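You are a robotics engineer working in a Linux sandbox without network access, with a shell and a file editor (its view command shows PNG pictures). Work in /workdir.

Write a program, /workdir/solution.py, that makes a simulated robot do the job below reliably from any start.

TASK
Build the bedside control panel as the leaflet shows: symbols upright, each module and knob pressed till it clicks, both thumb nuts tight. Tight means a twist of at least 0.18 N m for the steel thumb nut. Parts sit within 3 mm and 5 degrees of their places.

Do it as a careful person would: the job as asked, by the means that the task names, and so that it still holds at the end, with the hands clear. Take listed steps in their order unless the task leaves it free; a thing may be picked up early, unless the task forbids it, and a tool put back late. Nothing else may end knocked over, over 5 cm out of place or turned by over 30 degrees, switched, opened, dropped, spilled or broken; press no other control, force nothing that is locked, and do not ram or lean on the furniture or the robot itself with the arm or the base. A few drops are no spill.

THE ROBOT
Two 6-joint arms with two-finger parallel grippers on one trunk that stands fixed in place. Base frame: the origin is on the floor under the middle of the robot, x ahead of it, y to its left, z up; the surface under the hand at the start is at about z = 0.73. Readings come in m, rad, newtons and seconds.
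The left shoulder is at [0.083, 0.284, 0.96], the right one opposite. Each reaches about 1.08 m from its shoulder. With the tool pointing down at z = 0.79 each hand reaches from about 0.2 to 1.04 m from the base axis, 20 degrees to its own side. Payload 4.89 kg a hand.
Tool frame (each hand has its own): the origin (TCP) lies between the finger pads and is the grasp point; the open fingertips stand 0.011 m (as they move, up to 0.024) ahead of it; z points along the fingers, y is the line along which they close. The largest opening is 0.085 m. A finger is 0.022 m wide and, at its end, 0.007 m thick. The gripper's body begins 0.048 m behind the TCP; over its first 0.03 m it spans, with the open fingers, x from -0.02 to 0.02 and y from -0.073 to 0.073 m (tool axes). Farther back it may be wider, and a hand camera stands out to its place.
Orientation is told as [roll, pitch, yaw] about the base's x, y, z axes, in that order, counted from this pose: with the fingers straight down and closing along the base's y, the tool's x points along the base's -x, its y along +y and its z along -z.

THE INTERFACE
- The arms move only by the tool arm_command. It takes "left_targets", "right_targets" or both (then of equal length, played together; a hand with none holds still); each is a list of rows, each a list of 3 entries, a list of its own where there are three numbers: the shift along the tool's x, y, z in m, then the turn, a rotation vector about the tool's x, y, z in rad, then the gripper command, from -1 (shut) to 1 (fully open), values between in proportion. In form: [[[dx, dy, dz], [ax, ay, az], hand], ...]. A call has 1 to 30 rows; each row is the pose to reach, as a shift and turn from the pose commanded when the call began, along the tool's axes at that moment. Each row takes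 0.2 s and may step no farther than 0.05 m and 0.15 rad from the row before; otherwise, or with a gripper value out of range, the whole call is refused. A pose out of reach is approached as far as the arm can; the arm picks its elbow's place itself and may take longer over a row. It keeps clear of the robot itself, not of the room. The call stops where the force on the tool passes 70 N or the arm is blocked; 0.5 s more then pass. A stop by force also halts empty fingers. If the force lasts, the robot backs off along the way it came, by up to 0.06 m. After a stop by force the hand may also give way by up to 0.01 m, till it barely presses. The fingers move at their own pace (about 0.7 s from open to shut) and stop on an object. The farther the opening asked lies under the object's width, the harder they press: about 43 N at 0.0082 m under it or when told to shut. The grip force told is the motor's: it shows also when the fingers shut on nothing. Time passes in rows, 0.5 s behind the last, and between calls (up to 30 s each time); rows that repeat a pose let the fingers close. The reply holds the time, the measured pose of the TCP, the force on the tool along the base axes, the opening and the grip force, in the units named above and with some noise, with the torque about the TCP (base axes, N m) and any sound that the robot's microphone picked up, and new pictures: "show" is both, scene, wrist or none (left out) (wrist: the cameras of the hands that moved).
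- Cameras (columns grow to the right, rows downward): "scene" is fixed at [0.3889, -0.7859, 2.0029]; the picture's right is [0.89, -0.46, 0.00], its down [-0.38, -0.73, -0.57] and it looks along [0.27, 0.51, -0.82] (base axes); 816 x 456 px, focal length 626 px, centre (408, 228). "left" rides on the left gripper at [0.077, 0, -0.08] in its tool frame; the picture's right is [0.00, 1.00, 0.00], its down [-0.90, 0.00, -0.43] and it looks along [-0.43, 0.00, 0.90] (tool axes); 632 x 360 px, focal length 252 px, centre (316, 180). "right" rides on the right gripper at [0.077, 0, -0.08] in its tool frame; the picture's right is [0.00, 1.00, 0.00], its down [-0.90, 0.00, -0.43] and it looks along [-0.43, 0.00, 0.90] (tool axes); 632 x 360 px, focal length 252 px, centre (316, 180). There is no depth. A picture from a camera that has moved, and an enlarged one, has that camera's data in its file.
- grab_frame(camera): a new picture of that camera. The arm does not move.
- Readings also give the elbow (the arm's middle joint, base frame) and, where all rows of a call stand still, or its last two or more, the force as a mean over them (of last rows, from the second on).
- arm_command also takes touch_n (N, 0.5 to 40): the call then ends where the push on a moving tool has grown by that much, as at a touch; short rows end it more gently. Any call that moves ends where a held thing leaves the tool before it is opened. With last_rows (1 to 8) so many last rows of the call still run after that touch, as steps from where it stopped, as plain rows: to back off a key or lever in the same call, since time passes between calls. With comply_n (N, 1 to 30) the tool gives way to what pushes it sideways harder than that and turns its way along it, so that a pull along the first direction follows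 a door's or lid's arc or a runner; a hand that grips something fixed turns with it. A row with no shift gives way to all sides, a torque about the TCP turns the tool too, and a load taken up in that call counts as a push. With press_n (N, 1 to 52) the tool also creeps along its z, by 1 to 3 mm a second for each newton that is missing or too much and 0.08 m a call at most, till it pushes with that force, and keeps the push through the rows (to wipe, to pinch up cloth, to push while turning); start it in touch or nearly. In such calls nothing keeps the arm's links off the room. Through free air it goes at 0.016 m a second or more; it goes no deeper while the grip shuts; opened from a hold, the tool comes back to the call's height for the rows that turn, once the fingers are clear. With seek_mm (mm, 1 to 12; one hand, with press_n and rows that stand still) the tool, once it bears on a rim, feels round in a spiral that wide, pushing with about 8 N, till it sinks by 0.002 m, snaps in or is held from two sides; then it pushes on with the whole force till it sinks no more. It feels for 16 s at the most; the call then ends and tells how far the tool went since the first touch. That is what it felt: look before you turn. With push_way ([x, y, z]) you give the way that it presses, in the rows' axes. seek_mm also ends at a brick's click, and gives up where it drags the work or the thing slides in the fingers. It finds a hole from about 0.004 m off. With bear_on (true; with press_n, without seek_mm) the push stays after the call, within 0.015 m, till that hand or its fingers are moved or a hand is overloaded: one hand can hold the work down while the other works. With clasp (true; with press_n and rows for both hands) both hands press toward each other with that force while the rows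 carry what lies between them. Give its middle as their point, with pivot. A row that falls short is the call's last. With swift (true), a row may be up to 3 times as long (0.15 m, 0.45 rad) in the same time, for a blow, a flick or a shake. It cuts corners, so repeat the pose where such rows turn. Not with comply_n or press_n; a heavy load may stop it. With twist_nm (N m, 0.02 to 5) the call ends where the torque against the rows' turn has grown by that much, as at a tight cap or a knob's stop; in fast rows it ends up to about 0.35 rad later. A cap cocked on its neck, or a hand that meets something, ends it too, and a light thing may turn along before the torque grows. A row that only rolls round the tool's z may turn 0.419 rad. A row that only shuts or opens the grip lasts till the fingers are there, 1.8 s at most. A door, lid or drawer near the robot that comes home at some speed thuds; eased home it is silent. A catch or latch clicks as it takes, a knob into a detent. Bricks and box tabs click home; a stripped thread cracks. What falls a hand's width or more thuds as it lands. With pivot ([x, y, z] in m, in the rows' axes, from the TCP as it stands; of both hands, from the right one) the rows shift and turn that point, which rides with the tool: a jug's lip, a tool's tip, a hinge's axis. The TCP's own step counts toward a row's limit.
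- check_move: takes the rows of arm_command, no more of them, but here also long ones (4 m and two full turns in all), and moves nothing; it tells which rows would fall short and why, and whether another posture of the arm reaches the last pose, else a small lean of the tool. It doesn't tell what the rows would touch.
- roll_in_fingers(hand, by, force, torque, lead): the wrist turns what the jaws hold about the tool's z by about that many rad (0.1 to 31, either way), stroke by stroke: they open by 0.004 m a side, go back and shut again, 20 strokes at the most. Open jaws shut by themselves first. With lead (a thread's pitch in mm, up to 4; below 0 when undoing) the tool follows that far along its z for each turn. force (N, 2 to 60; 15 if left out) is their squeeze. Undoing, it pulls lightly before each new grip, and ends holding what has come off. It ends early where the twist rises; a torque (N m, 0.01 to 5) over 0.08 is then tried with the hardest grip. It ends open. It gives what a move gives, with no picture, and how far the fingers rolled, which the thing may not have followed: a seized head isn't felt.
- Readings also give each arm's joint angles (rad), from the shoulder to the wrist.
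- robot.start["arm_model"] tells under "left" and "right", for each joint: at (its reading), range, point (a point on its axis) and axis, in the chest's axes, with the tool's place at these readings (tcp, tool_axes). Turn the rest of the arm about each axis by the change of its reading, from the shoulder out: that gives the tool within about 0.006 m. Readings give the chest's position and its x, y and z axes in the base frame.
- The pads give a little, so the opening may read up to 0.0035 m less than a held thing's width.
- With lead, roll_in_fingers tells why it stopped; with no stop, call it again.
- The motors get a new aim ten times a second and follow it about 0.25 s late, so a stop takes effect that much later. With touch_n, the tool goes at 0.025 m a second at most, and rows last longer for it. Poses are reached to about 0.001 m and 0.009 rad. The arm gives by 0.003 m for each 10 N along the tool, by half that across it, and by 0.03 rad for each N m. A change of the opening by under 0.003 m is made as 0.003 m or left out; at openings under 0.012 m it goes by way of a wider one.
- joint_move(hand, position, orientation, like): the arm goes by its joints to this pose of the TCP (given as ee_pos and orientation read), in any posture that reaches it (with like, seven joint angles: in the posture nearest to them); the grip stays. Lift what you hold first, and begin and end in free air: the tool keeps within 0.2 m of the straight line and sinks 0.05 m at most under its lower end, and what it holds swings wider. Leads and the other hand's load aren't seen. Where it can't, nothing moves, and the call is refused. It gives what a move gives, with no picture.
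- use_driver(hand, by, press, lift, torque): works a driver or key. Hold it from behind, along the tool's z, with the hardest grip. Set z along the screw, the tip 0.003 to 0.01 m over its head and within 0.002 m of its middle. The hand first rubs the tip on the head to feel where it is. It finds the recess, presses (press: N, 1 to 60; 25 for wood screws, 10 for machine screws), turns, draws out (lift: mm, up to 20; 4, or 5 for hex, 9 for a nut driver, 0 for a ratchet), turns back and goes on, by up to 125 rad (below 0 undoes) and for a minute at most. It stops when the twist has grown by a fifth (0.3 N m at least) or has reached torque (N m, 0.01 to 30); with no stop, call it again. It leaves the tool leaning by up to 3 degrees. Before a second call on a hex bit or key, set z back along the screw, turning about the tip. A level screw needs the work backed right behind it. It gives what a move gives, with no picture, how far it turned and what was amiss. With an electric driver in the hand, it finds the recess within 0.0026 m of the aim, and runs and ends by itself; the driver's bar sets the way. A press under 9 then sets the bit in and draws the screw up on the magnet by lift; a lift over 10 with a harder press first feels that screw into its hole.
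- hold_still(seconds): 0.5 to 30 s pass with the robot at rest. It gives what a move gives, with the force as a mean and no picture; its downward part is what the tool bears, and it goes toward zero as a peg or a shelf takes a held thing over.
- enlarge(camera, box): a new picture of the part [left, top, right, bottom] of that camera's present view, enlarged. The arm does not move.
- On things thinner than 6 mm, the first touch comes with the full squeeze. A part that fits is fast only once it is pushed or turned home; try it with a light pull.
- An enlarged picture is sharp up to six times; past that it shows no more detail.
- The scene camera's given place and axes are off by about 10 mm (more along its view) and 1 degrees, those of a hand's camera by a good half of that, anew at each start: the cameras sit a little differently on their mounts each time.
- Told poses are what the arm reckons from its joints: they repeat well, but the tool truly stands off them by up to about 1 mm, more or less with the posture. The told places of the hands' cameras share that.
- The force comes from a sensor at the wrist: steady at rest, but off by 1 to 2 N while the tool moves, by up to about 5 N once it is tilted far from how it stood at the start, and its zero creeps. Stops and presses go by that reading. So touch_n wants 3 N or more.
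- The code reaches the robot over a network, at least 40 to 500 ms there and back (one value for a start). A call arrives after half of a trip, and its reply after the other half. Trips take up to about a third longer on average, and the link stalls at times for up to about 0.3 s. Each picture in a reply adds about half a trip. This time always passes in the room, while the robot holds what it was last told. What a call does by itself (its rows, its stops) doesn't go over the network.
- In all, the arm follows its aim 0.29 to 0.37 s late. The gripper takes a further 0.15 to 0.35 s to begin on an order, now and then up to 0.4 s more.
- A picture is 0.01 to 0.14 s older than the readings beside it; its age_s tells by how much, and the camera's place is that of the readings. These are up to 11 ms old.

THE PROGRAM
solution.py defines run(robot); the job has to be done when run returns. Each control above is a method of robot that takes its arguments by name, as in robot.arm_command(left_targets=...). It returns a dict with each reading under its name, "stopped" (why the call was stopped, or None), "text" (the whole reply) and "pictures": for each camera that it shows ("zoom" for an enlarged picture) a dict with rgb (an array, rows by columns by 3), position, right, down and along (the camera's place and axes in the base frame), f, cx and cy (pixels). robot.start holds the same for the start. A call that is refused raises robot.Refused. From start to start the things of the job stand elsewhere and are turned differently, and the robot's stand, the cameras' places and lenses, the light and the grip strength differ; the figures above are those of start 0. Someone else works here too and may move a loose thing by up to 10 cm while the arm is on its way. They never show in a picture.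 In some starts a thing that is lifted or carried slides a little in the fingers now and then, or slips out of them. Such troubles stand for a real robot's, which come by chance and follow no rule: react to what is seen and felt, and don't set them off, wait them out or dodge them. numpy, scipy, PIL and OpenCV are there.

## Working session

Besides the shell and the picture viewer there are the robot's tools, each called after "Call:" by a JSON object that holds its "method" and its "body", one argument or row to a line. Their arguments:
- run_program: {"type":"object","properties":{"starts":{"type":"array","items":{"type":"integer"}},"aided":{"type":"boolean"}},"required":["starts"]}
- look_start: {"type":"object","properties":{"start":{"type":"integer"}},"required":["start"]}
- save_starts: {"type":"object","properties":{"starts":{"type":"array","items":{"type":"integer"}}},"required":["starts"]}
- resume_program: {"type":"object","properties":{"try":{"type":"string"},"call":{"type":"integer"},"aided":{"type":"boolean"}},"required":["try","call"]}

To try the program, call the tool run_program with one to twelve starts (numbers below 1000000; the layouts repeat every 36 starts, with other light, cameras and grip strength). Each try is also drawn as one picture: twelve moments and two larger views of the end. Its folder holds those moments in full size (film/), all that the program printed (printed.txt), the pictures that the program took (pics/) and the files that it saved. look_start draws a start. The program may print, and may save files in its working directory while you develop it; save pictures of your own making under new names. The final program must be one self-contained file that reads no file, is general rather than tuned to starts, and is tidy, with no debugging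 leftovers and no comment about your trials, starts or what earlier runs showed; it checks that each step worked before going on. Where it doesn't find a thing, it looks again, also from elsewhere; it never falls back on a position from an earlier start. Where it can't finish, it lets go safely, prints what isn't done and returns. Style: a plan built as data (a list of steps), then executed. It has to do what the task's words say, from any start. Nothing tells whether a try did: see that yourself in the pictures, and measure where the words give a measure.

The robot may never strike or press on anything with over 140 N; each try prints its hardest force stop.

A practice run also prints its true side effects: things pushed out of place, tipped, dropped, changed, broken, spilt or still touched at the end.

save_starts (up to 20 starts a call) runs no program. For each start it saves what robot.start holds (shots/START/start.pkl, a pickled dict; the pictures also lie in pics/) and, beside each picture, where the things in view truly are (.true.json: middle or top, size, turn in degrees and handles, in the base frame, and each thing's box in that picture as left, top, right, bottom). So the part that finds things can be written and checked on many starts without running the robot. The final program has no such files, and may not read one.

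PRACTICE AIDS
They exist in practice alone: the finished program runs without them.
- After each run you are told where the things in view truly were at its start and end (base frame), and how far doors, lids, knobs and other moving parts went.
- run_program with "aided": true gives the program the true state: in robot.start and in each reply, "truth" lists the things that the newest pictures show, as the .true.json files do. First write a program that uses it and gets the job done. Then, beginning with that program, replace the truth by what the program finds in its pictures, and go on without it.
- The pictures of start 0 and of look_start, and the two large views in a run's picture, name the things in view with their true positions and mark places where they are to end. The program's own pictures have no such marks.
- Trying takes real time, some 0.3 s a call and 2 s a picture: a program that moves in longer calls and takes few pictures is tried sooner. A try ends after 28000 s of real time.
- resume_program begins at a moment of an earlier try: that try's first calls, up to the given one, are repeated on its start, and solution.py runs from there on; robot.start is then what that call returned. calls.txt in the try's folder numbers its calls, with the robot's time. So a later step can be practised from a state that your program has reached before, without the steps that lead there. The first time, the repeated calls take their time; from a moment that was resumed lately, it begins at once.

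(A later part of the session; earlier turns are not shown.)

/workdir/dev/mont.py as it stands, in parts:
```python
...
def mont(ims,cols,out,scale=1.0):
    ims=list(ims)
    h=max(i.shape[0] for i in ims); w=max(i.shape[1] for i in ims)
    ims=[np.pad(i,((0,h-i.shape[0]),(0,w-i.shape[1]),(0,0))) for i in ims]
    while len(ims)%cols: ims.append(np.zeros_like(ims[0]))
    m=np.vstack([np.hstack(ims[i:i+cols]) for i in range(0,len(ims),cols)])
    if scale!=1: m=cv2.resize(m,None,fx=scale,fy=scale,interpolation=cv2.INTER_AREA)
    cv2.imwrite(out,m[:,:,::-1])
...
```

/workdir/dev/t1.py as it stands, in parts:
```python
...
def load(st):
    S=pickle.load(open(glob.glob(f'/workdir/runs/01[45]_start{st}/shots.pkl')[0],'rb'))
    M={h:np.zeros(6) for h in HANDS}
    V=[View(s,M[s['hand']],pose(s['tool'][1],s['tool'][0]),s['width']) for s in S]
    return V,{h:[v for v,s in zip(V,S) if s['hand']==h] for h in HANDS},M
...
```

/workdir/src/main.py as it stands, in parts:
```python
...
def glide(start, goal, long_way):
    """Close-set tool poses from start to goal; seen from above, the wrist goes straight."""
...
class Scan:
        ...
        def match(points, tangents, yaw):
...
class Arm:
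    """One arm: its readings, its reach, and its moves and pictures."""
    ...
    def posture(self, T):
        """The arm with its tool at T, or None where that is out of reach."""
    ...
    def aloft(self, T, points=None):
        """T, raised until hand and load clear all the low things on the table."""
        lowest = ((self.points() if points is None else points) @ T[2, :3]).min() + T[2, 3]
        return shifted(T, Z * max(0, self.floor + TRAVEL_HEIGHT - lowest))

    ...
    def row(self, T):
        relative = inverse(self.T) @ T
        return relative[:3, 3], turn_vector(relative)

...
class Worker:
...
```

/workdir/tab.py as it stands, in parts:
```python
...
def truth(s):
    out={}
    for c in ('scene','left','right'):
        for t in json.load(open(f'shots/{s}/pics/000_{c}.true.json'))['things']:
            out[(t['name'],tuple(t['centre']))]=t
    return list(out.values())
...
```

```bash
cd /workdir; cat > dev/lg.py <<'E'
import sys,re
# usage: lg.py run from to  (call indices)
f=sys.argv[1]; a=int(sys.argv[2]); b=int(sys.argv[3]); W=int(sys.argv[4]) if len(sys.argv)>4 else 170
import glob
f=glob.glob('/workdir/runs/%s*/log.txt'%f)[0]
for l in open(f):
    m=re.match(r'\[(\d+) ',l)
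    if m and not a<=int(m[1])<=b: continue
    l=re.sub(r'stopped in row (\d+) \(\w+ hand\): ',r'STOP\1 ',l).replace('the force on the tool changed by as much as was asked','touch').replace('; the commanded pose is now','|')
    l=re.sub(r'\| .*?(?= \[|$)','',l); l=re.sub(' +',' ',l).replace("'",'').replace(', ',',')
    print(l.rstrip()[:W])
E
grep -n "STEP\|TROUBLE\|END" runs/017_start0/log.txt | cut -c1-120; python3 dev/lg.py 017_start0 440 500 200
```

```text
1:[0 0] STEP look_over None cpu 0 mem 107
27:[59 100] STEP bring_near None cpu 19 mem 224
28:[59 100] STEP snap_in thermostat module cpu 19 mem 224
52:[84 164] STEP snap_in socket module cpu 20 mem 224
67:[100 188] STEP snap_in charger module cpu 21 mem 224
80:[115 213] STEP snap_in fan speed module cpu 21 mem 224
93:[131 243] STEP snap_in reading lamp switch cpu 21 mem 224
117:[157 294] STEP snap_in ceiling light switch cpu 22 mem 224
141:[182 340] STEP snap_in master switch cpu 23 mem 224
165:[208 394] STEP snap_in night light switch cpu 23 mem 224
178:[221 425] TROUBLE the night light switch is no longer where it was (0.5257 0.0252 0.7402)
204:[253 502] STEP snap_in privacy switch cpu 27 mem 224
228:[278 555] STEP snap_in maid call switch cpu 28 mem 224
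252:[305 615] STEP snap_in ceiling light switch cpu 29 mem 224
265:[318 641] TROUBLE the ceiling light switch is no longer where it was (0.5007 -0.0253 0.7402)
294:[352 723] STEP snap_in reading lamp switch cpu 32 mem 224
329:[387 792] STEP lay_on face plate cpu 33 mem 224
342:[403 821] STEP screw_on steel thumb nut cpu 33 mem 224
387:[470 956] STEP screw_on steel thumb nut cpu 34 mem 224
431:[534 1087] STEP snap_in thermostat knob cpu 34 mem 224
444:[548 1110] STEP snap_in fan speed knob cpu 34 mem 224
468:[573 1153] TROUBLE the work ends None
469:[576 1159] END cpu 35
[441 901] r {} [0.7206,0.0359,0.7957] F [1.0,-2.3,-0.2] Tz 0.01 w 0.0239
[442 908] r {twist_nm: 0.15} [0.7198,0.0362,0.7952] F [-0.4,0.4,-0.4] Tz 0.04 w 0.0239
[443 911] r {twist_nm: 0.15} [0.7203,0.0361,0.795] F [0.0,-0.1,-0.4] Tz 0.02 w 0.0239
[444 912] r {} [0.7203,0.0361,0.795] F [-0.2,0.1,-0.5] Tz 0.01 w 0.034
[447 918] r {} [0.7207,0.0359,0.7957] F [1.2,-2.5,-0.6] Tz -0.01 w 0.0239
[448 926] r {twist_nm: 0.15} [0.7198,0.0365,0.7948] F [0.5,-0.1,-0.3] Tz 0.02 w 0.0239
[449 928] r {twist_nm: 0.15} [0.7205,0.0364,0.7946] F [0.5,-0.4,0.2] Tz 0.03 w 0.0239
[450 930] r {} [0.7205,0.0364,0.7946] F [0.1,-0.4,-0.6] Tz 0.01 w 0.0333
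[453 936] r {} [0.7203,0.036,0.7959] F [0.3,-0.1,0.0] Tz -0.01 w 0.0239
[454 939] r {twist_nm: 0.15} [0.7202,0.0359,0.7957] F [0.4,-0.2,-0.5] Tz -0.14 w 0.0239 STOP13 the torque grew by the amount asked
[455 940] r {} [0.7202,0.0359,0.7957] F [-0.1,-0.6,-0.4] Tz 0.24 w 0.0239
[456 941] r {} [0.7202,0.0359,0.7957] F [0.8,-0.3,-0.6] Tz 0.27 w 0.0239
[457 942] r {} [0.7202,0.0359,0.7957] F [-0.1,0.0,-0.5] Tz 0.36 w 0.0239
[459 944] r {} [0.7202,0.0359,0.7957] F [0.7,0.3,-0.5] Tz 0.4 w 0.0239
[461 946] r {} [0.7202,0.036,0.7957] F [-0.1,-0.7,-0.2] Tz 0.45 w 0.0239
[463 948] r {} [0.7202,0.036,0.7957] F [0.3,-0.3,-0.1] Tz 0.49 w 0.0243
[465 950] r {} [0.7202,0.0361,0.7957] F [0.1,-0.7,-0.5] Tz 0.55 w 0.0243
[467 952] r {} [0.7202,0.0361,0.7956] F [0.2,0.2,0.0] Tz 0.55 w 0.0243
[469 955] r {} [0.7202,0.0361,0.7956] F [0.2,-0.4,-0.1] Tz -0.01 w 0.0333
[470 956] STEP screw_on steel thumb nut cpu 34 mem 224
[472 959] inspect NUT sup 0.77 d [-0.3 0.3 -0.2] w [0. 0. 0.] (0.8916 -0.1845 0.7353)
[472 959] read True steel thumb nut (0.8916 -0.1844 0.7353) up[0 0 1] sup 0.75 leg True [-0.5,14.1]
[473 964] r {touch_n: 6} [0.8915,-0.1844,0.7541] F [-0.1,-0.3,0.0] Tz 0.03 w 0.0365
[473 964] lower from [ -0.4 0.3 -68.3] short -0.5 off [-0.1 0.1] 0.2 deg
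[474 966] r {} [0.8915,-0.1844,0.7541] F [-0.5,-0.4,-0.2] Tz 0.02 w 0.0239
[475 967] picked steel thumb nut right cost 1.6 hold z [-0. -0. -1.] y [-1. 0.2 0. ] up [0. 0. 1.]
[477 969] measure_load NUT sup 0.79 d [-0.3 0. -1. ] w [-0.1 0.4 -0. ] (0.6262 -0.1852 0.8031)
[478 969] measure_base PANEL sup 0.90 d [-0.3 0.3 0.1] w [-0. 0. 0.1] (0.6731 -0.0739 0.7286)
[481 974] r {touch_n: 4} [0.6264,-0.1855,0.7965] F [-0.3,0.7,-0.6] Tz 0.0 w 0.0239 STOP4 touch; the commanded pose now lies on the rows line,as far along as the tool got
[481 974] lower from [ 0.2 -1. -14.8] short 8.5 off [ 0. -0.6] 0.3 deg
[482 978] r {twist_nm: 0.15,press_n: 4} [0.6258,-0.1858,0.7944] F [-1.7,-2.2,2.8] Tz 0.05 w 0.0239
[483 980] r {} [0.6258,-0.1858,0.7944] F [0.0,-0.1,-0.2] Tz 0.01 w 0.0336
[486 986] r {} [0.6263,-0.1852,0.7959] F [-0.1,-2.9,-0.2] Tz -0.01 w 0.0256
[487 990] r {twist_nm: 0.15,press_n: 4} [0.6256,-0.1857,0.7948] F [-3.5,-3.8,5.4] Tz 0.03 w 0.0239
[488 992] r {} [0.6256,-0.1857,0.7949] F [0.0,-0.3,-0.5] Tz 0.0 w 0.034
[491 998] r {} [0.6261,-0.1854,0.7956] F [-0.3,-4.0,-0.1] Tz -0.03 w 0.0256
[492 1003] r {twist_nm: 0.15} [0.6252,-0.1858,0.7945] F [-3.3,-5.9,0.7] Tz 0.02 w 0.0239
[493 1004] r {} [0.6252,-0.1858,0.7945] F [0.4,-0.5,-0.3] Tz 0.02 w 0.034
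[496 1010] r {} [0.627,-0.1854,0.7961] F [-0.2,-3.2,-0.1] Tz 0.01 w 0.0239
[497 1014] r {twist_nm: 0.15} [0.6269,-0.1851,0.7951] F [-2.1,-3.6,0.7] Tz 0.03 w 0.0239
[498 1016] r {} [0.6273,-0.1841,0.7952] F [-0.4,-0.3,-0.3] Tz 0.01 w 0.034
```

```bash
cd /workdir; grep -n "STEP\|TROUBLE\|END" runs/017_start22/log.txt | cut -c1-120 | head -12;  python3 dev/lg.py 017_start22 115 150 200
```

```text
1:[0 0] STEP look_over None cpu 0 mem 107
26:[58 112] STEP bring_near None cpu 19 mem 224
27:[58 112] STEP snap_in thermostat module cpu 19 mem 224
40:[73 157] STEP snap_in socket module cpu 20 mem 224
55:[91 191] STEP snap_in charger module cpu 20 mem 224
68:[107 223] STEP snap_in fan speed module cpu 21 mem 224
81:[122 251] TROUBLE the left arm fell short None
96:[148 289] TROUBLE the fan speed module is not to be seen None
111:[174 332] TROUBLE the fan speed module is not to be seen None
126:[200 374] TROUBLE the fan speed module is not to be seen None
141:[226 418] TROUBLE the fan speed module is not to be seen None
156:[252 461] TROUBLE the fan speed module is not to be seen None
[115 239] measure_load DIAL sup 0.66 d [-0.1 -0.2 0.2] w [ 0.3 -0. 0. ] (0.7164 -0.1448 0.8133)
[116 239] measure_base PANEL sup 0.93 d [-0.2 0.1 0.1] w [ 0. -0. 0.] (0.6811 -0.0682 0.7291)
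[119 244] l {touch_n: 4} [0.7157,-0.1452,0.7918] F [0.0,-1.7,-0.3] Tz 0.01 w 0.0444 STOP5 touch; the commanded pose now lies on the rows line,as far along as the tool got
[119 244] lower from [ -0. 0.2 -20.1] short 13.5 off [ 0.2 -0.7] 0.4 deg
[120 247] l {press_n: 26} [0.7157,-0.1455,0.7797] F [-5.7,1.6,27.5] Tz -0.01 w 0.0444 snap
[121 250] l {} [0.7157,-0.1455,0.7798] F [-0.4,-0.2,0.4] Tz -0.01 w 0.0525
[122 251] TROUBLE the left arm fell short None
[148 289] stock 13 cpu 27
[148 289] face plate (0.7348 -0.4716 0.7279) up[0 0 1] sup 1.00 leg False [0.0]
[148 289] privacy switch (0.5432 -0.0377 0.7405) up[1 0 0] sup 0.89 leg True [4.8,19.4]
[148 289] reading lamp switch (0.8282 -0.0460 0.7400) up[1 0 0] sup 0.84 leg True [0.6,12.1]
[148 289] thermostat knob (0.6584 -0.2934 0.7358) up[0 0 1] sup 0.88 leg True [2.1,14.4]
[148 289] maid call switch (0.6111 0.1049 0.7399) up[1 0 0] sup 0.91 leg True [5.1,13.6]
[148 289] steel thumb nut (0.5577 -0.1295 0.7357) up[0 0 1] sup 0.82 leg True [-1.3,14.8]
[148 289] fan speed knob (0.7129 -0.2576 0.7362) up[0 0 1] sup 0.91 leg True [2.3,15.0]
[148 289] night light switch (0.8329 0.2686 0.7405) up[1 0 0] sup 0.91 leg False [3.8,9.2]
[148 289] ceiling light switch (0.4654 0.2720 0.7410) up[1 0 0] sup 0.89 leg False [2.5,6.3]
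[148 289] reading lamp switch (0.6652 0.1593 0.7403) up[1 0 0] sup 0.86 leg False [4.9,8.8]
[148 289] ceiling light switch (0.5319 0.3626 0.7406) up[1 0 0] sup 0.91 leg False [3.5,7.4]
[148 289] steel thumb nut (0.7731 -0.2693 0.7351) up[0 0 1] sup 0.77 leg True [2.5,7.9]
[148 289] master switch (0.7443 0.2284 0.7400) up[1 0 0] sup 0.82 leg False [3.6,9.3]
[148 289] TROUBLE the fan speed module is not to be seen None
```

```bash
cd /workdir; sed -n 112,126p runs/017_start22/calls.txt | cut -c1-330; python3 dev/lg.py 017_start0 206 253 170 | grep -v "^\S* \S* [a-z ]* (" 
```

```text
112 234.7 s arm_command
113 236.2 s arm_command
114 239.0 s arm_command
115 239.3 s enlarge
116 239.7 s grab_frame
117 241.2 s arm_command
118 242.6 s arm_command
119 244.3 s arm_command
120 247.3 s arm_command
121 249.7 s arm_command
122 251.2 s arm_command
123 252.6 s arm_command
124 256.4 s arm_command
125 256.7 s grab_frame
126 259.3 s arm_command
[206 392] l {press_n: 26,seek_mm: 3} [0.658,-0.0264,0.7798] F [2.6,-0.3,1.1] Tz 0.02 w 0.0445 STOP3 it sank and bears again,or is held from two sides [the left tool went 
[207 393] l {} [0.6579,-0.0262,0.7797] F [0.3,-0.2,1.7] Tz -0.01 w 0.0521
[208 394] STEP snap_in night light switch cpu 23 mem 224
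[210 397] inspect SWITCH sup 0.86 d [-0.7 0. 0.3] w [-0. -0. 0.3] (0.9737 0.1701 0.7405)
[210 397] read True night light switch (0.9737 0.1701 0.7405) up[1 0 0] sup 0.86 leg False [5.0,12.0]
[211 402] l {touch_n: 6} [0.9682,0.1747,0.7573] F [0.8,0.2,0.9] Tz 0.0 w 0.0553
[211 402] lower from [ -1.1 1. -65.3] short 0.2 off [-0. 0.4] 0.4 deg
[212 404] l {} [0.9682,0.1747,0.7574] F [1.1,0.4,0.8] Tz -0.02 w 0.0445
[213 406] picked night light switch left cost 6.4 hold z [-0.92 0. 0.38] y [-0. -1. -0.] up [ 1. 0. -0.]
[215 409] measure_load SWITCH sup 0.94 d [-0.6 -0.1 0.3] w [ 0. -0.6 -0.2] (0.5254 0.0239 0.8115)
[216 414] l {touch_n: 4} [0.5194,0.029,0.7574] F [1.7,-0.5,2.5] Tz -0.02 w 0.0445 STOP21 touch; the commanded pose now lies on the rows line,as far along as the tool got
[216 414] lower from [ -0.2 1. -75.2] short 4.5 off [0.7 0.3] 0.2 deg
[217 415] l {} [0.5194,0.029,0.7574] F [1.1,-0.1,1.5] Tz -0.02 w 0.0521
[221 425] inspect SWITCH sup 0.03 d [ 1.6 -0. 0. ] w [ 0. 0. -0.2] (0.5274 0.0252 0.7395)
[221 425] TROUBLE the night light switch is no longer where it was (0.5257 0.0252 0.7402)
[228 440] stock 10 cpu 26
[230 448] inspect SWITCH sup 0.95 d [-0.7 0.5 0.5] w [-0. -0. 0.1] (0.6078 0.0812 0.7400)
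[230 448] read True night light switch (0.6078 0.0812 0.7400) up[1 0 0] sup 0.95 leg True [5.9,15.2]
[231 453] r {touch_n: 6} [0.6167,0.0773,0.7564] F [0.0,-1.3,-0.1] Tz -0.08 w 0.054
[231 453] lower from [ -0.1 0.2 -65. ] short -0.2 off [0.5 0.6] 0.2 deg
[232 455] r {} [0.6167,0.0773,0.7566] F [0.0,-1.0,-0.1] Tz -0.06 w 0.0445
[233 457] picked night light switch right cost 1.5 hold z [-0.87 0. -0.5 ] y [0. 1. 0.] up [ 0. -0. 1.]
[235 460] measure_load SWITCH sup 0.83 d [-0.5 -0.1 -1.7] w [-0.1 1.4 -0.1] (0.5235 0.0265 0.8134)
[236 465] r {touch_n: 4} [0.5124,0.0316,0.7538] F [-0.5,-0.3,1.1] Tz 0.15 w 0.0445 STOP19 touch; the commanded pose now lies on the rows line,as far along as the tool got
[236 465] lower from [ 1.7 -1.6 -74.6] short 5.8 off [ 0.2 -0.6] 0.3 deg
[237 466] r {} [0.5123,0.0317,0.7537] F [-0.7,-0.7,0.2] Tz 0.19 w 0.0521
[240 470] inspect SWITCH sup 0.94 d [-0. -0. 0.4] w [0. 0. 0.1] (0.5252 0.0244 0.7429)
[240 470] read True night light switch (0.5252 0.0244 0.7429) up[0 0 1] sup 0.94 leg True [1.3,11.7]
[241 475] r {touch_n: 6} [0.5255,0.0245,0.7672] F [0.2,-0.7,-0.3] Tz 0.02 w 0.0553
[241 475] lower from [ 0.6 -0. -51.6] short -0.7 off [0.3 0.1] 0.2 deg
[242 477] r {} [0.5255,0.0245,0.7674] F [0.2,-0.6,0.1] Tz 0.01 w 0.0445
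[243 478] picked night light switch right cost 0.2 hold z [-0. -0. -1.] y [0. 1. 0.] up [0. 0. 1.]
[246 487] measure_load SWITCH sup 0.76 d [ 1.7 0.2 -1.9] w [-0. 1. -0.3] (0.6493 -0.0482 0.8142)
[247 487] measure_base PANEL sup 0.92 d [-0.3 0.4 0.2] w [0. 0. 0.1] (0.6743 -0.0743 0.7287)
[250 491] r {touch_n: 4} [0.648,-0.0498,0.791] F [2.1,2.0,-1.9] Tz -0.03 w 0.0445 STOP4 touch; the commanded pose now lies on the rows line,as far along as the tool got
[250 491] lower from [ 0. 0.1 -20.1] short 15.2 off [0.9 0.7] 0.4 deg
[251 499] r {press_n: 26,seek_mm: 3} [0.6484,-0.0492,0.7793] F [-1.3,-2.6,2.1] Tz 0.02 w 0.0445 STOP3 it sank and bears again,or is held from two sides [the right tool we
[252 501] r {} [0.6484,-0.0492,0.7793] F [-0.1,-0.9,-0.2] Tz 0.02 w 0.0521
[253 502] STEP snap_in privacy switch cpu 27 mem 224
```

```bash
cd /workdir; cp src/main.py solution.py; cat >> solution.py <<'E'

def run(robot):
    a = Arm(robot,'left'); a.floor=0.7291; a.opening=0.052
    print(robot.start['text'])
    goal=a.aloft(a.T); print(goal[:3,3], a.posture(a.T)[:2], a.posture(goal)[:2])
    rows=[a.row(T) for T in glide(a.T,goal,False)]
    print(np.round(rows,4).tolist())
    rr=[[list(map(float,s)),list(map(float,w)),0.22] for s,w in rows]
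    print(robot.check_move(left_targets=rr)['text'])
    print(robot.arm_command(left_targets=rr[-1:]*2)['text'])
E
```

```text
(no output)
```

Call:
{"method": "resume_program", "body": {
  "try": "017_start22",
  "call": 121
}}

```text
start 22: the program ran to its end; ended at 252 s after 2 calls; force stops 0; side effects: none; picture: runs/018_start22/film.png
truly, at the start (base frame, m): bedside panel base middle [0.682, -0.068, 0.752], turned -90.0 degrees; face plate middle [0.734, -0.472, 0.743], turned -34.0 degrees; reading lamp switch middle [0.829, -0.046, 0.741], turned -3.0 degrees; ceiling light switch middle [0.467, 0.273, 0.741], turned 96.0 degrees; master switch middle [0.745, 0.229, 0.741], turned 147.0 degrees; night light switch middle [0.834, 0.269, 0.741], turned 73.0 degrees; privacy switch middle [0.543, -0.038, 0.741], turned -89.0 degrees; maid call switch middle [0.611, 0.106, 0.741], turned 81.0 degrees; ceiling light switch middle [0.534, 0.363, 0.741], turned -11.0 degrees; reading lamp switch middle [0.666, 0.159, 0.741], turned -73.0 degrees; thermostat module middle [0.726, 0.301, 0.748], turned 23.0 degrees; thermostat knob middle [0.659, -0.294, 0.738], turned 86.0 degrees; socket module middle [0.823, -0.189, 0.744], turned 44.0 degrees; charger module middle [0.57, 0.224, 0.744], turned 5.0 degrees; fan speed module middle [0.884, 0.152, 0.748], turned -88.0 degrees; fan speed knob middle [0.714, -0.259, 0.738], turned 130.0 degrees
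truly, at the end (base frame, m): bedside panel base middle [0.682, -0.068, 0.752], turned -90.0 degrees; face plate middle [0.734, -0.472, 0.743], turned -34.0 degrees; reading lamp switch middle [0.829, -0.046, 0.741], turned -3.0 degrees; ceiling light switch middle [0.467, 0.273, 0.741], turned 96.0 degrees; master switch middle [0.745, 0.229, 0.741], turned 147.0 degrees; night light switch middle [0.834, 0.269, 0.741], turned 73.0 degrees; privacy switch middle [0.543, -0.038, 0.741], turned -89.0 degrees; maid call switch middle [0.611, 0.106, 0.741], turned 81.0 degrees; ceiling light switch middle [0.534, 0.363, 0.741], turned -11.0 degrees; reading lamp switch middle [0.666, 0.159, 0.741], turned -73.0 degrees; thermostat module middle [0.716, 0.009, 0.761], turned -90.0 degrees; thermostat knob middle [0.659, -0.294, 0.738], turned 86.0 degrees; socket module middle [0.716, -0.042, 0.756], turned 90.0 degrees; charger module middle [0.716, -0.093, 0.756], turned -90.0 degrees; fan speed module middle [0.716, -0.144, 0.761], turned -90.0 degrees; fan speed knob middle [0.714, -0.259, 0.738], turned 130.0 degrees
clock: 249.7
left_ee_pos: [0.7158, -0.1453, 0.7796]
left_orientation: [0.005, 0.003, -1.571]
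left_ft_force: [-0.4, -0.2, 0.4]
left_mean force: [-0.34, -0.09, 0.63]
left_torque: [0.01, -0.03, -0.01]
left_width: 0.0525
left_gripper_force: 0.0
left_joint angles: [0.557, 1.122, 0.0, 0.768, 1.894, 1.576, -1.014]
left_elbow: [0.381, 0.2118, 1.1449]
right_ee_pos: [0.4515, -0.4225, 0.9979]
right_orientation: [0.007, -0.002, 0.004]
right_ft_force: [-0.7, 0.9, -0.1]
right_mean force: [-0.6, 0.81, -0.25]
right_torque: [-0.13, -0.11, -0.01]
right_width: 0.0522
right_gripper_force: 0.0
right_joint angles: [-0.36, -0.241, 0.0, 2.157, 1.915, 1.564, -0.363]
right_elbow: [-0.0321, -0.3781, 1.3729]
left joints allow a turn about the tool's z of: [1.92, -4.014]
chest position: [-0.0001, -0.0001, 0.9599]
chest axes: [[1.0, 0.0, 0.0], [0.0, 1.0, 0.0], [0.0, 0.0, 1.0]]
[ 0.7158     -0.1453      0.81991241] (0.7575518336453951, -1.0128604783377348) (0.7618810261366387, -1.0128604783377348)
[[[0.0, 0.0001, -0.0101], [0.0, 0.0, 0.0]], [[0.0001, 0.0001, -0.0202], [0.0, 0.0, 0.0]], [[0.0001, 0.0002, -0.0302], [0.0, 0.0, 0.0]], [[0.0001, 0.0002, -0.0403], [0.0, 0.0, 0.0]]]
every row is in reach
clock: 251.5
left_ee_pos: [0.7158, -0.1443, 0.8052]
left_orientation: [0.005, 0.003, -1.571]
left_ft_force: [-0.4, -0.3, 0.0]
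left_torque: [0.02, -0.04, -0.02]
left_width: 0.0525
left_gripper_force: 0.0
left_joint angles: [0.557, 1.094, 0.0, 0.757, 1.854, 1.576, -1.014]
left_elbow: [0.3771, 0.2151, 1.155]
right_ee_pos: [0.4515, -0.4225, 0.9979]
right_orientation: [0.007, -0.002, 0.004]
right_ft_force: [-0.5, 0.7, -0.1]
right_torque: [-0.1, -0.09, -0.01]
right_width: 0.0522
right_gripper_force: 0.0
right_joint angles: [-0.36, -0.241, 0.0, 2.157, 1.915, 1.564, -0.363]
right_elbow: [-0.0321, -0.3781, 1.3729]
left joints allow a turn about the tool's z of: [1.92, -4.014]
chest position: [-0.0001, -0.0001, 0.9599]
chest axes: [[1.0, 0.0, 0.0], [0.0, 1.0, 0.0], [0.0, 0.0, 1.0]]
```

```bash
cd /workdir; cp src/main.py solution.py; cat >> solution.py <<'E'

def run(robot):
    def c(rows,**k):
        r=robot.arm_command(left_targets=[[[0,0,z],[0,0,0],0.22] for z in rows],**k); print(rows, r['clock'], r['left_ee_pos'], r['left_joint angles'], r['stopped'], [l for l in r['text'].split('\n') if not l.startswith(('left','right','chest','clock'))])
    c([-0.04,-0.04]); c([0]); c([0,0,0]); c([0.02,0.02]); c([0]); c([-0.04,-0.04]); c([0]); c([0.04,0.04]); c([0]); c([-0.02,-0.04,-0.04]); c([0]);
E
```

```text
(no output)
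```

Call:
{"method": "resume_program", "body": {
  "try": "017_start22",
  "call": 121
}}

```text
start 22: the program ran to its end; ended at 264 s after 11 calls; force stops 0; side effects: none; picture: runs/019_start22/film.png
truly, at the start (base frame, m): bedside panel base middle [0.682, -0.068, 0.752], turned -90.0 degrees; face plate middle [0.734, -0.472, 0.743], turned -34.0 degrees; reading lamp switch middle [0.829, -0.046, 0.741], turned -3.0 degrees; ceiling light switch middle [0.467, 0.273, 0.741], turned 96.0 degrees; master switch middle [0.745, 0.229, 0.741], turned 147.0 degrees; night light switch middle [0.834, 0.269, 0.741], turned 73.0 degrees; privacy switch middle [0.543, -0.038, 0.741], turned -89.0 degrees; maid call switch middle [0.611, 0.106, 0.741], turned 81.0 degrees; ceiling light switch middle [0.534, 0.363, 0.741], turned -11.0 degrees; reading lamp switch middle [0.666, 0.159, 0.741], turned -73.0 degrees; thermostat module middle [0.726, 0.301, 0.748], turned 23.0 degrees; thermostat knob middle [0.659, -0.294, 0.738], turned 86.0 degrees; socket module middle [0.823, -0.189, 0.744], turned 44.0 degrees; charger module middle [0.57, 0.224, 0.744], turned 5.0 degrees; fan speed module middle [0.884, 0.152, 0.748], turned -88.0 degrees; fan speed knob middle [0.714, -0.259, 0.738], turned 130.0 degrees
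truly, at the end (base frame, m): bedside panel base middle [0.682, -0.068, 0.752], turned -90.0 degrees; face plate middle [0.734, -0.472, 0.743], turned -34.0 degrees; reading lamp switch middle [0.829, -0.046, 0.741], turned -3.0 degrees; master switch middle [0.745, 0.229, 0.741], turned 147.0 degrees; night light switch middle [0.834, 0.269, 0.741], turned 73.0 degrees; privacy switch middle [0.543, -0.038, 0.741], turned -89.0 degrees; maid call switch middle [0.611, 0.106, 0.741], turned 81.0 degrees; reading lamp switch middle [0.666, 0.159, 0.741], turned -73.0 degrees; thermostat module middle [0.716, 0.009, 0.761], turned -90.0 degrees; thermostat knob middle [0.659, -0.294, 0.738], turned 86.0 degrees; socket module middle [0.716, -0.042, 0.756], turned 90.0 degrees; charger module middle [0.716, -0.093, 0.756], turned -90.0 degrees; fan speed module middle [0.716, -0.144, 0.761], turned -90.0 degrees; fan speed knob middle [0.714, -0.259, 0.738], turned 130.0 degrees; steel thumb nut middle [0.559, -0.129, 0.737], turned 106.0 degrees; steel thumb nut middle [0.774, -0.269, 0.737], turned 134.0 degrees
[-0.04, -0.04] 251.2 [0.7156, -0.1441, 0.8046] [0.557, 1.093, 0.0, 0.759, 1.855, 1.576, -1.014] None []
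[0] 252.4 [0.7155, -0.1442, 0.8045] [0.557, 1.094, 0.0, 0.759, 1.855, 1.576, -1.014] None []
[0, 0, 0] 253.9 [0.7155, -0.1442, 0.8045] [0.557, 1.094, 0.0, 0.759, 1.855, 1.576, -1.014] None []
[0.02, 0.02] 255.3 [0.7155, -0.1444, 0.7849] [0.557, 1.114, 0.0, 0.771, 1.887, 1.576, -1.014] None []
[0] 256.5 [0.7156, -0.1444, 0.785] [0.557, 1.114, 0.0, 0.771, 1.887, 1.576, -1.014] None []
[-0.04, -0.04] 257.8 [0.7159, -0.1445, 0.8252] [0.557, 1.075, 0.0, 0.74, 1.819, 1.576, -1.014] None []
[0] 259.0 [0.7158, -0.1444, 0.825] [0.557, 1.075, 0.0, 0.74, 1.819, 1.576, -1.014] None []
[0.04, 0.04] 260.3 [0.7155, -0.1442, 0.7846] [0.557, 1.114, 0.0, 0.771, 1.887, 1.576, -1.014] None []
[0] 261.5 [0.7157, -0.1443, 0.7851] [0.557, 1.114, 0.0, 0.771, 1.887, 1.576, -1.014] None []
[-0.02, -0.04, -0.04] 263.0 [0.7159, -0.1444, 0.8248] [0.557, 1.075, 0.0, 0.74, 1.819, 1.576, -1.014] None []
[0] 264.2 [0.7159, -0.1444, 0.8247] [0.557, 1.075, 0.0, 0.74, 1.819, 1.576, -1.014] None []
```

```bash
cd /workdir; cp src/main.py solution.py; cat >> solution.py <<'E'

def run(robot):
    def c(rows,g,**k):
        r=robot.arm_command(left_targets=[[[0,0,z],[0,0,0],g] for z in rows],**k); print(rows[:3], g, k, r['clock'], r['left_ee_pos'], r['left_ft_force'], r['left_width'], r['stopped'], [l for l in r['text'].split('\n') if not l.startswith(('left','right','chest','clock'))])
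    print(robot.start['left_ee_pos'])
    c([0]*10,-1,press_n=26); c([0],-1); c([0,0,0],-1);c([0],0.22); c([0,0,0],0.22); c([-0.005]*2,0.22); c([-0.005]*2,0.22); c([-0.005]*2,0.22); c([-0.02]*2,0.22)
E
```

```text
(no output)
```

Call:
{"method": "resume_program", "body": {
  "try": "017_start22",
  "call": 119
}}

```text
start 22: the program ran to its end; ended at 259 s after 9 calls; force stops 0; side effects: none; picture: runs/020_start22/film.png
truly, at the start (base frame, m): bedside panel base middle [0.682, -0.068, 0.752], turned -90.0 degrees; face plate middle [0.734, -0.472, 0.743], turned -34.0 degrees; reading lamp switch middle [0.829, -0.046, 0.741], turned -3.0 degrees; ceiling light switch middle [0.467, 0.273, 0.741], turned 96.0 degrees; master switch middle [0.745, 0.229, 0.741], turned 147.0 degrees; night light switch middle [0.834, 0.269, 0.741], turned 73.0 degrees; privacy switch middle [0.543, -0.038, 0.741], turned -89.0 degrees; maid call switch middle [0.611, 0.106, 0.741], turned 81.0 degrees; ceiling light switch middle [0.534, 0.363, 0.741], turned -11.0 degrees; reading lamp switch middle [0.666, 0.159, 0.741], turned -73.0 degrees; thermostat module middle [0.726, 0.301, 0.748], turned 23.0 degrees; thermostat knob middle [0.659, -0.294, 0.738], turned 86.0 degrees; socket module middle [0.823, -0.189, 0.744], turned 44.0 degrees; charger module middle [0.57, 0.224, 0.744], turned 5.0 degrees; fan speed module middle [0.884, 0.152, 0.748], turned -88.0 degrees; fan speed knob middle [0.714, -0.259, 0.738], turned 130.0 degrees
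truly, at the end (base frame, m): bedside panel base middle [0.682, -0.068, 0.752], turned -90.0 degrees; face plate middle [0.734, -0.472, 0.743], turned -34.0 degrees; reading lamp switch middle [0.829, -0.046, 0.741], turned -3.0 degrees; ceiling light switch middle [0.467, 0.273, 0.741], turned 96.0 degrees; master switch middle [0.745, 0.229, 0.741], turned 147.0 degrees; night light switch middle [0.834, 0.269, 0.741], turned 73.0 degrees; privacy switch middle [0.543, -0.038, 0.741], turned -89.0 degrees; maid call switch middle [0.611, 0.106, 0.741], turned 81.0 degrees; ceiling light switch middle [0.534, 0.363, 0.741], turned -11.0 degrees; reading lamp switch middle [0.666, 0.159, 0.741], turned -73.0 degrees; thermostat module middle [0.716, 0.009, 0.761], turned -90.0 degrees; thermostat knob middle [0.659, -0.294, 0.738], turned 86.0 degrees; socket module middle [0.716, -0.042, 0.756], turned 90.0 degrees; charger module middle [0.716, -0.093, 0.756], turned -90.0 degrees; fan speed module middle [0.716, -0.144, 0.76], turned -90.0 degrees; fan speed knob middle [0.714, -0.259, 0.738], turned 130.0 degrees
[0.7155, -0.145, 0.7918]
[0, 0, 0] -1 {'press_n': 26} 247.3 [0.7161, -0.1456, 0.7796] [-4.9, 1.0, 25.3] 0.0444 None ['heard: snap']
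[0] -1 {} 248.5 [0.7161, -0.1456, 0.7796] [-4.9, 1.0, 25.5] 0.0444 None []
[0, 0, 0] -1 {} 250.1 [0.7161, -0.1456, 0.7796] [-4.6, 1.0, 25.1] 0.0444 None []
[0] 0.22 {} 252.1 [0.7159, -0.1454, 0.7786] [-0.2, 0.0, 0.8] 0.0525 None []
[0, 0, 0] 0.22 {} 253.6 [0.7159, -0.1454, 0.7786] [-0.3, 0.1, 0.9] 0.0525 None []
[-0.005, -0.005] 0.22 {} 255.0 [0.7161, -0.1453, 0.7764] [-1.1, -0.4, 11.5] 0.0528 None []
[-0.005, -0.005] 0.22 {} 256.4 [0.7161, -0.1452, 0.7766] [0.4, -1.9, 5.0] 0.0525 None []
[-0.005, -0.005] 0.22 {} 257.8 [0.7157, -0.1444, 0.7795] [0.4, 0.0, -0.1] 0.0525 None []
[-0.02, -0.02] 0.22 {} 259.1 [0.7153, -0.1445, 0.8002] [-0.2, -0.1, -0.3] 0.0525 None []
```

```bash
cd /workdir; ls runs/017_start0/pics | wc -l; ls runs/017_start0/pics | tail -30 | tr '\n' ' '; grep -n "inspect\|measure_" runs/017_start0/log.txt | grep "WIDE\|KNOB\|PLATE\|NUT" | cut -c1-80; cat dev/mont.py; ls runs/017_start0/*.jpg | tail -22 | tr '\n' ' '
```

```text
230
447_right.json 447_right.png 456_zoom.json 456_zoom.png 461_zoom.json 461_zoom.png 462_right.json 462_right.png 525_zoom.json 525_zoom.png 530_zoom.json 530_zoom.png 531_right.json 531_right.png 591_zoom.json 591_zoom.png 596_zoom.json 596_zoom.png 597_right.json 597_right.png 607_zoom.json 607_zoom.png 612_zoom.json 612_zoom.png 617_zoom.json 617_zoom.png 622_zoom.json 622_zoom.png 623_right.json 623_right.png 53:[86 166]    inspect WIDE sup 0.99 d [ 0.3 -0.6  0. ] w [ 0.  0. -0.] (0.6726 
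55:[88 168]    inspect WIDE sup 0.99 d [0.3 0.1 0.1] w [0.  0.  0.1] (0.6729 0.1
61:[93 178]    measure_load WIDE sup 0.86 d [-0.7  0.2 -0.8] w [0.1 1.1 0. ] (0.
68:[103 192]    inspect WIDE sup 0.86 d [ 0.1 -0.1  0.2] w [0.  0.  0.1] (0.7310
74:[108 202]    measure_load WIDE sup 0.81 d [-0.1  0.2  0.5] w [-0.   0.9 -0.1]
330:[391 800]    inspect PLATE sup 0.93 d [0.6 0.1 0.3] w [-0.  -0.   0.1] (0.83
336:[396 810]    measure_load PLATE sup 0.90 d [0.6 0.1 0.2] w [-0.1  0.5  0.1] 
343:[406 824]    inspect NUT sup 0.77 d [-0.5  0.5 -0.2] w [0. 0. 0.] (0.7168 -0
349:[411 835]    measure_load NUT sup 0.82 d [-1.3  0.3 -0.4] w [ 0.   0.6 -0. ]
388:[472 959]    inspect NUT sup 0.77 d [-0.3  0.3 -0.2] w [0. 0. 0.] (0.8916 -0
394:[477 969]    measure_load NUT sup 0.79 d [-0.3  0.  -1. ] w [-0.1  0.4 -0. ]
432:[536 1089]    inspect KNOB sup 0.88 d [-0.4  0.5 -0.2] w [0. 0. 0.] (0.6612 
438:[541 1099]    measure_load KNOB sup 0.90 d [ 0.1 -0.1  0.3] w [0.  4.6 0. ] 
445:[551 1113]    inspect KNOB sup 0.86 d [-0.2 -0.2 -0. ] w [0. 0. 0.] (0.9289 
451:[556 1123]    measure_load KNOB sup 0.79 d [ 1.1  0.2 -0.9] w [-0.   1.7 -0.
456:[561 1133]    inspect KNOB sup 0.86 d [ 0.8  0.2 -0. ] w [0. 0. 0.] (0.5263 
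462:[566 1142]    measure_load KNOB sup 0.80 d [-0.6  0.3  0.3] w [ 0.  -0.3  0.
import sys,pickle,cv2,numpy as np
def mont(ims,cols,out,scale=1.0):
    ims=list(ims)
    h=max(i.shape[0] for i in ims); w=max(i.shape[1] for i in ims)
    ims=[np.pad(i,((0,h-i.shape[0]),(0,w-i.shape[1]),(0,0))) for i in ims]
    while len(ims)%cols: ims.append(np.zeros_like(ims[0]))
    m=np.vstack([np.hstack(ims[i:i+cols]) for i in range(0,len(ims),cols)])
    if scale!=1: m=cv2.resize(m,None,fx=scale,fy=scale,interpolation=cv2.INTER_AREA)
    cv2.imwrite(out,m[:,:,::-1])
if __name__=='__main__':
    S=pickle.load(open(sys.argv[1],'rb'))
    idx=eval(sys.argv[2]); ims=[]
    for i in idx:
        im=S[i]['rgb'].copy(); cv2.putText(im,str(i)+' '+str(S[i].get('tag','')),(5,20),0,0.6,(255,255,0),2); ims.append(im)
    mont(ims,int(sys.argv[3]),'/workdir/v/m.png',float(sys.argv[4]) if len(sys.argv)>4 else 1)
runs/017_start0/f0365_63.jpg runs/017_start0/f0370_64.jpg runs/017_start0/f0375_65.jpg runs/017_start0/f0380_66.jpg runs/017_start0/f0381_67.jpg runs/017_start0/f0391_68.jpg runs/017_start0/f0396_69.jpg runs/017_start0/f0397_70.jpg runs/017_start0/f0406_71.jpg runs/017_start0/f0411_72.jpg runs/017_start0/f0412_73.jpg runs/017_start0/f0472_74.jpg runs/017_start0/f0477_75.jpg runs/017_start0/f0478_76.jpg runs/017_start0/f0536_77.jpg runs/017_start0/f0541_78.jpg runs/017_start0/f0542_79.jpg runs/017_start0/f0551_80.jpg runs/017_start0/f0556_81.jpg runs/017_start0/f0561_82.jpg runs/017_start0/f0566_83.jpg runs/017_start0/f0567_84.jpg 
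```

```bash
cd /workdir; cat > dev/fm.py <<'E'
import sys,glob,cv2
sys.path.insert(0,'/workdir/dev')
from mont import mont
d=glob.glob('/workdir/runs/%s*'%sys.argv[1])[0]
ims=[]
for n in sys.argv[4:]:
    fs=sorted(glob.glob(d+'/f%04d_*.jpg'%int(n))) if n.isdigit() else sorted(glob.glob(d+'/'+n))
    for f in fs: ims.append(cv2.resize(cv2.imread(f)[...,::-1],(632,360)))
mont(ims,int(sys.argv[2]),'/workdir/v/m.png',float(sys.argv[3]))
E
python3 dev/fm.py 017_start0 3 0.85 88 93 77 150 396 397 411 536 541 551 566 567
```

```text
(no output)
```

View /workdir/v/m.png

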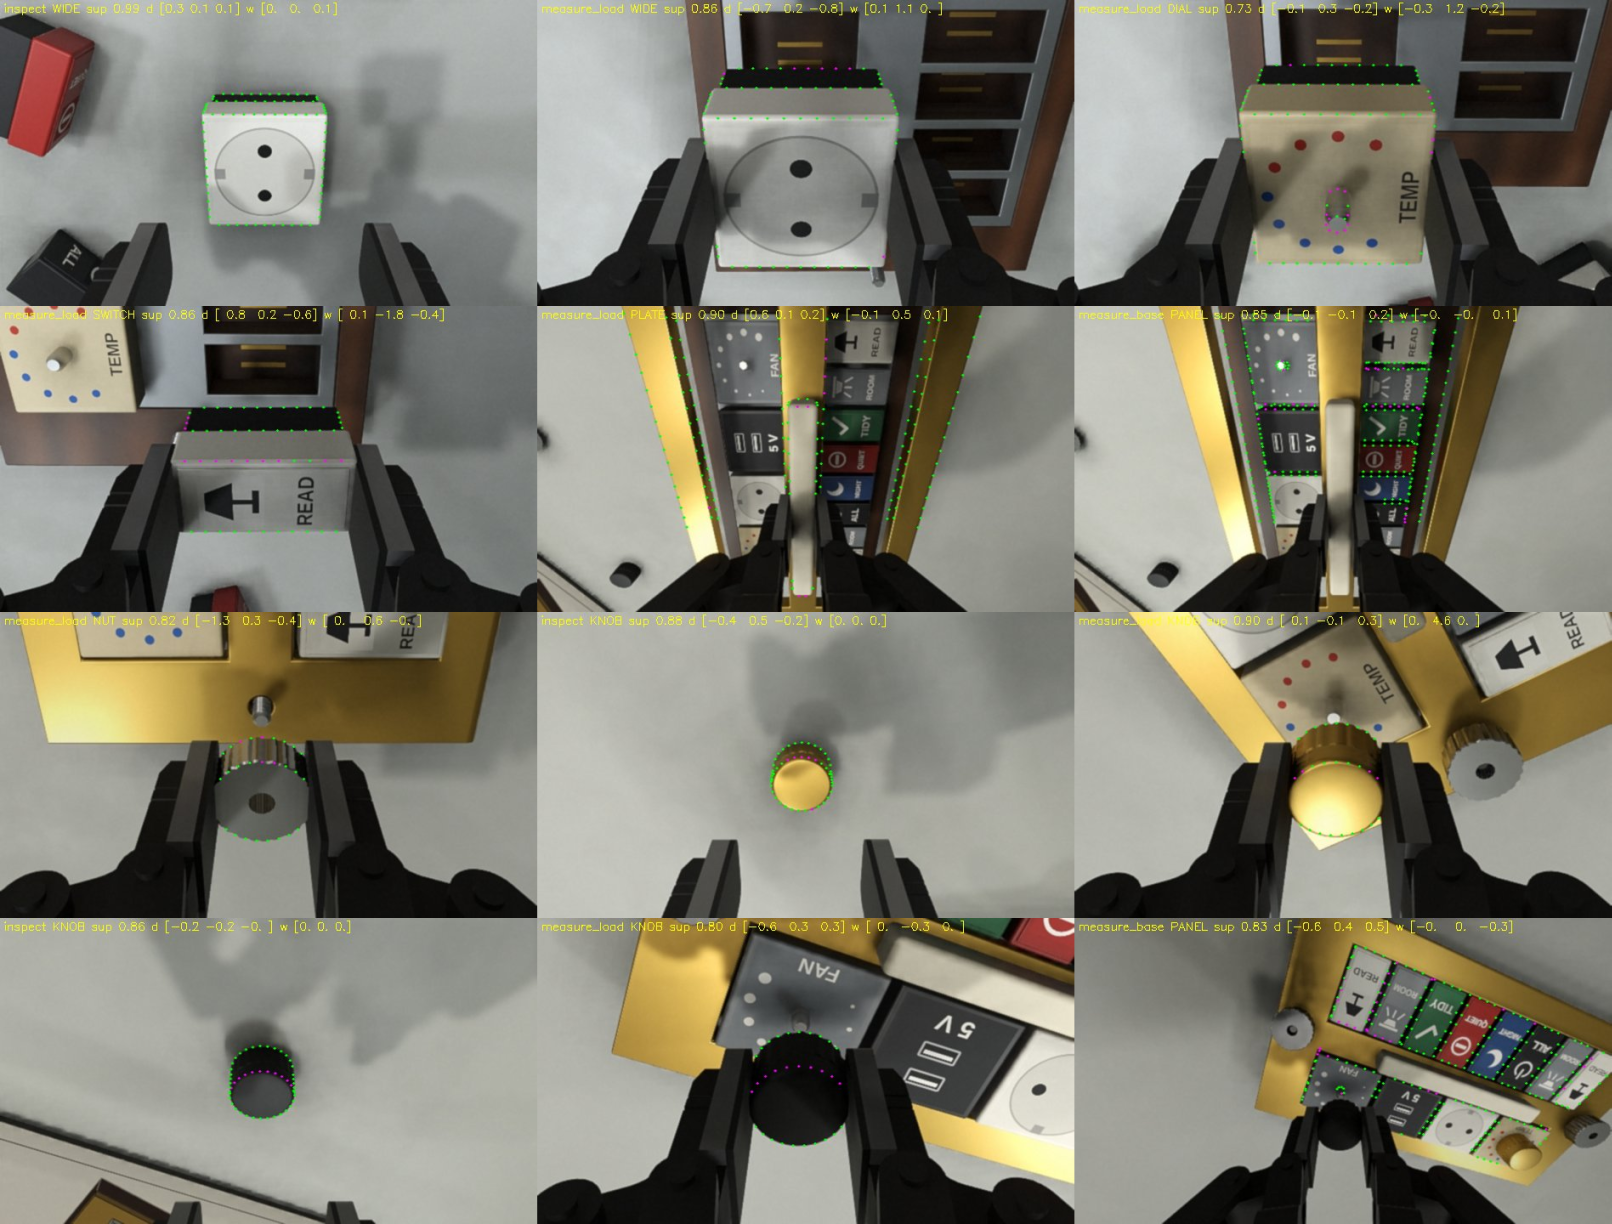

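```bash
cd /workdir; cat tab.py | head -30; cat > dev/reach.py <<'E'
import sys,pickle; sys.path[:0]=['/workdir','/workdir/src']
from main import *
from tab import truth
class R:
    def __init__(s,n): s.start=pickle.load(open('/workdir/shots/%d/start.pkl'%n,'rb'))
for n in range(36):
    t=truth(n); 
    w=Worker(R(n))
    b=[x for x in t if 'base' in x['name']][0] if isinstance(t,list) else None
    if n==0: print(b)
    break
E
python3 dev/reach.py
```

```text
import json, numpy as np, pickle
def truth(s):
    out={}
    for c in ('scene','left','right'):
        for t in json.load(open(f'shots/{s}/pics/000_{c}.true.json'))['things']:
            out[(t['name'],tuple(t['centre']))]=t
    return list(out.values())
if __name__=='__main__':
    allp={}
    for s in range(36):
        T=truth(s)
        d=pickle.load(open(f'shots/{s}/start.pkl','rb'))
        b=[t for t in T if 'base' in t['name']]
        p=[t for t in T if 'plate' in t['name']]
        print(s,len(T),'base',[(t['centre'],t['yaw']) for t in b],'plate',[(t['centre'][:2],t['yaw'],t['tilt']) for t in p],'tilts',''.join(str(int(t['tilt']//90)) for t in T if 'switch' in t['name']),''.join(str(int(t['tilt']//90)) for t in T if 'module' in t['name']),''.join(str(int(t['tilt']//90)) for t in T if 'knob' in t['name']), 'cam',np.round(d['pictures']['scene']['position'],2), d['pictures']['left']['f'], d['pictures']['right']['f'], d['chest position'][2])
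        for t in T: allp.setdefault(t['name'],[]).append(t['centre'])
    for k,v in allp.items():
        v=np.array(v); print(k,len(v),v.min(0),v.max(0))
{'name': 'bedside panel base', 'centre': [0.675, -0.075, 0.752], 'size': [0.27, 0.15, 0.045], 'yaw': -113.0, 'tilt': 0, 'foot_top_z': [0.73, 0.775], 'box': [357, 28, 605, 219]}
```

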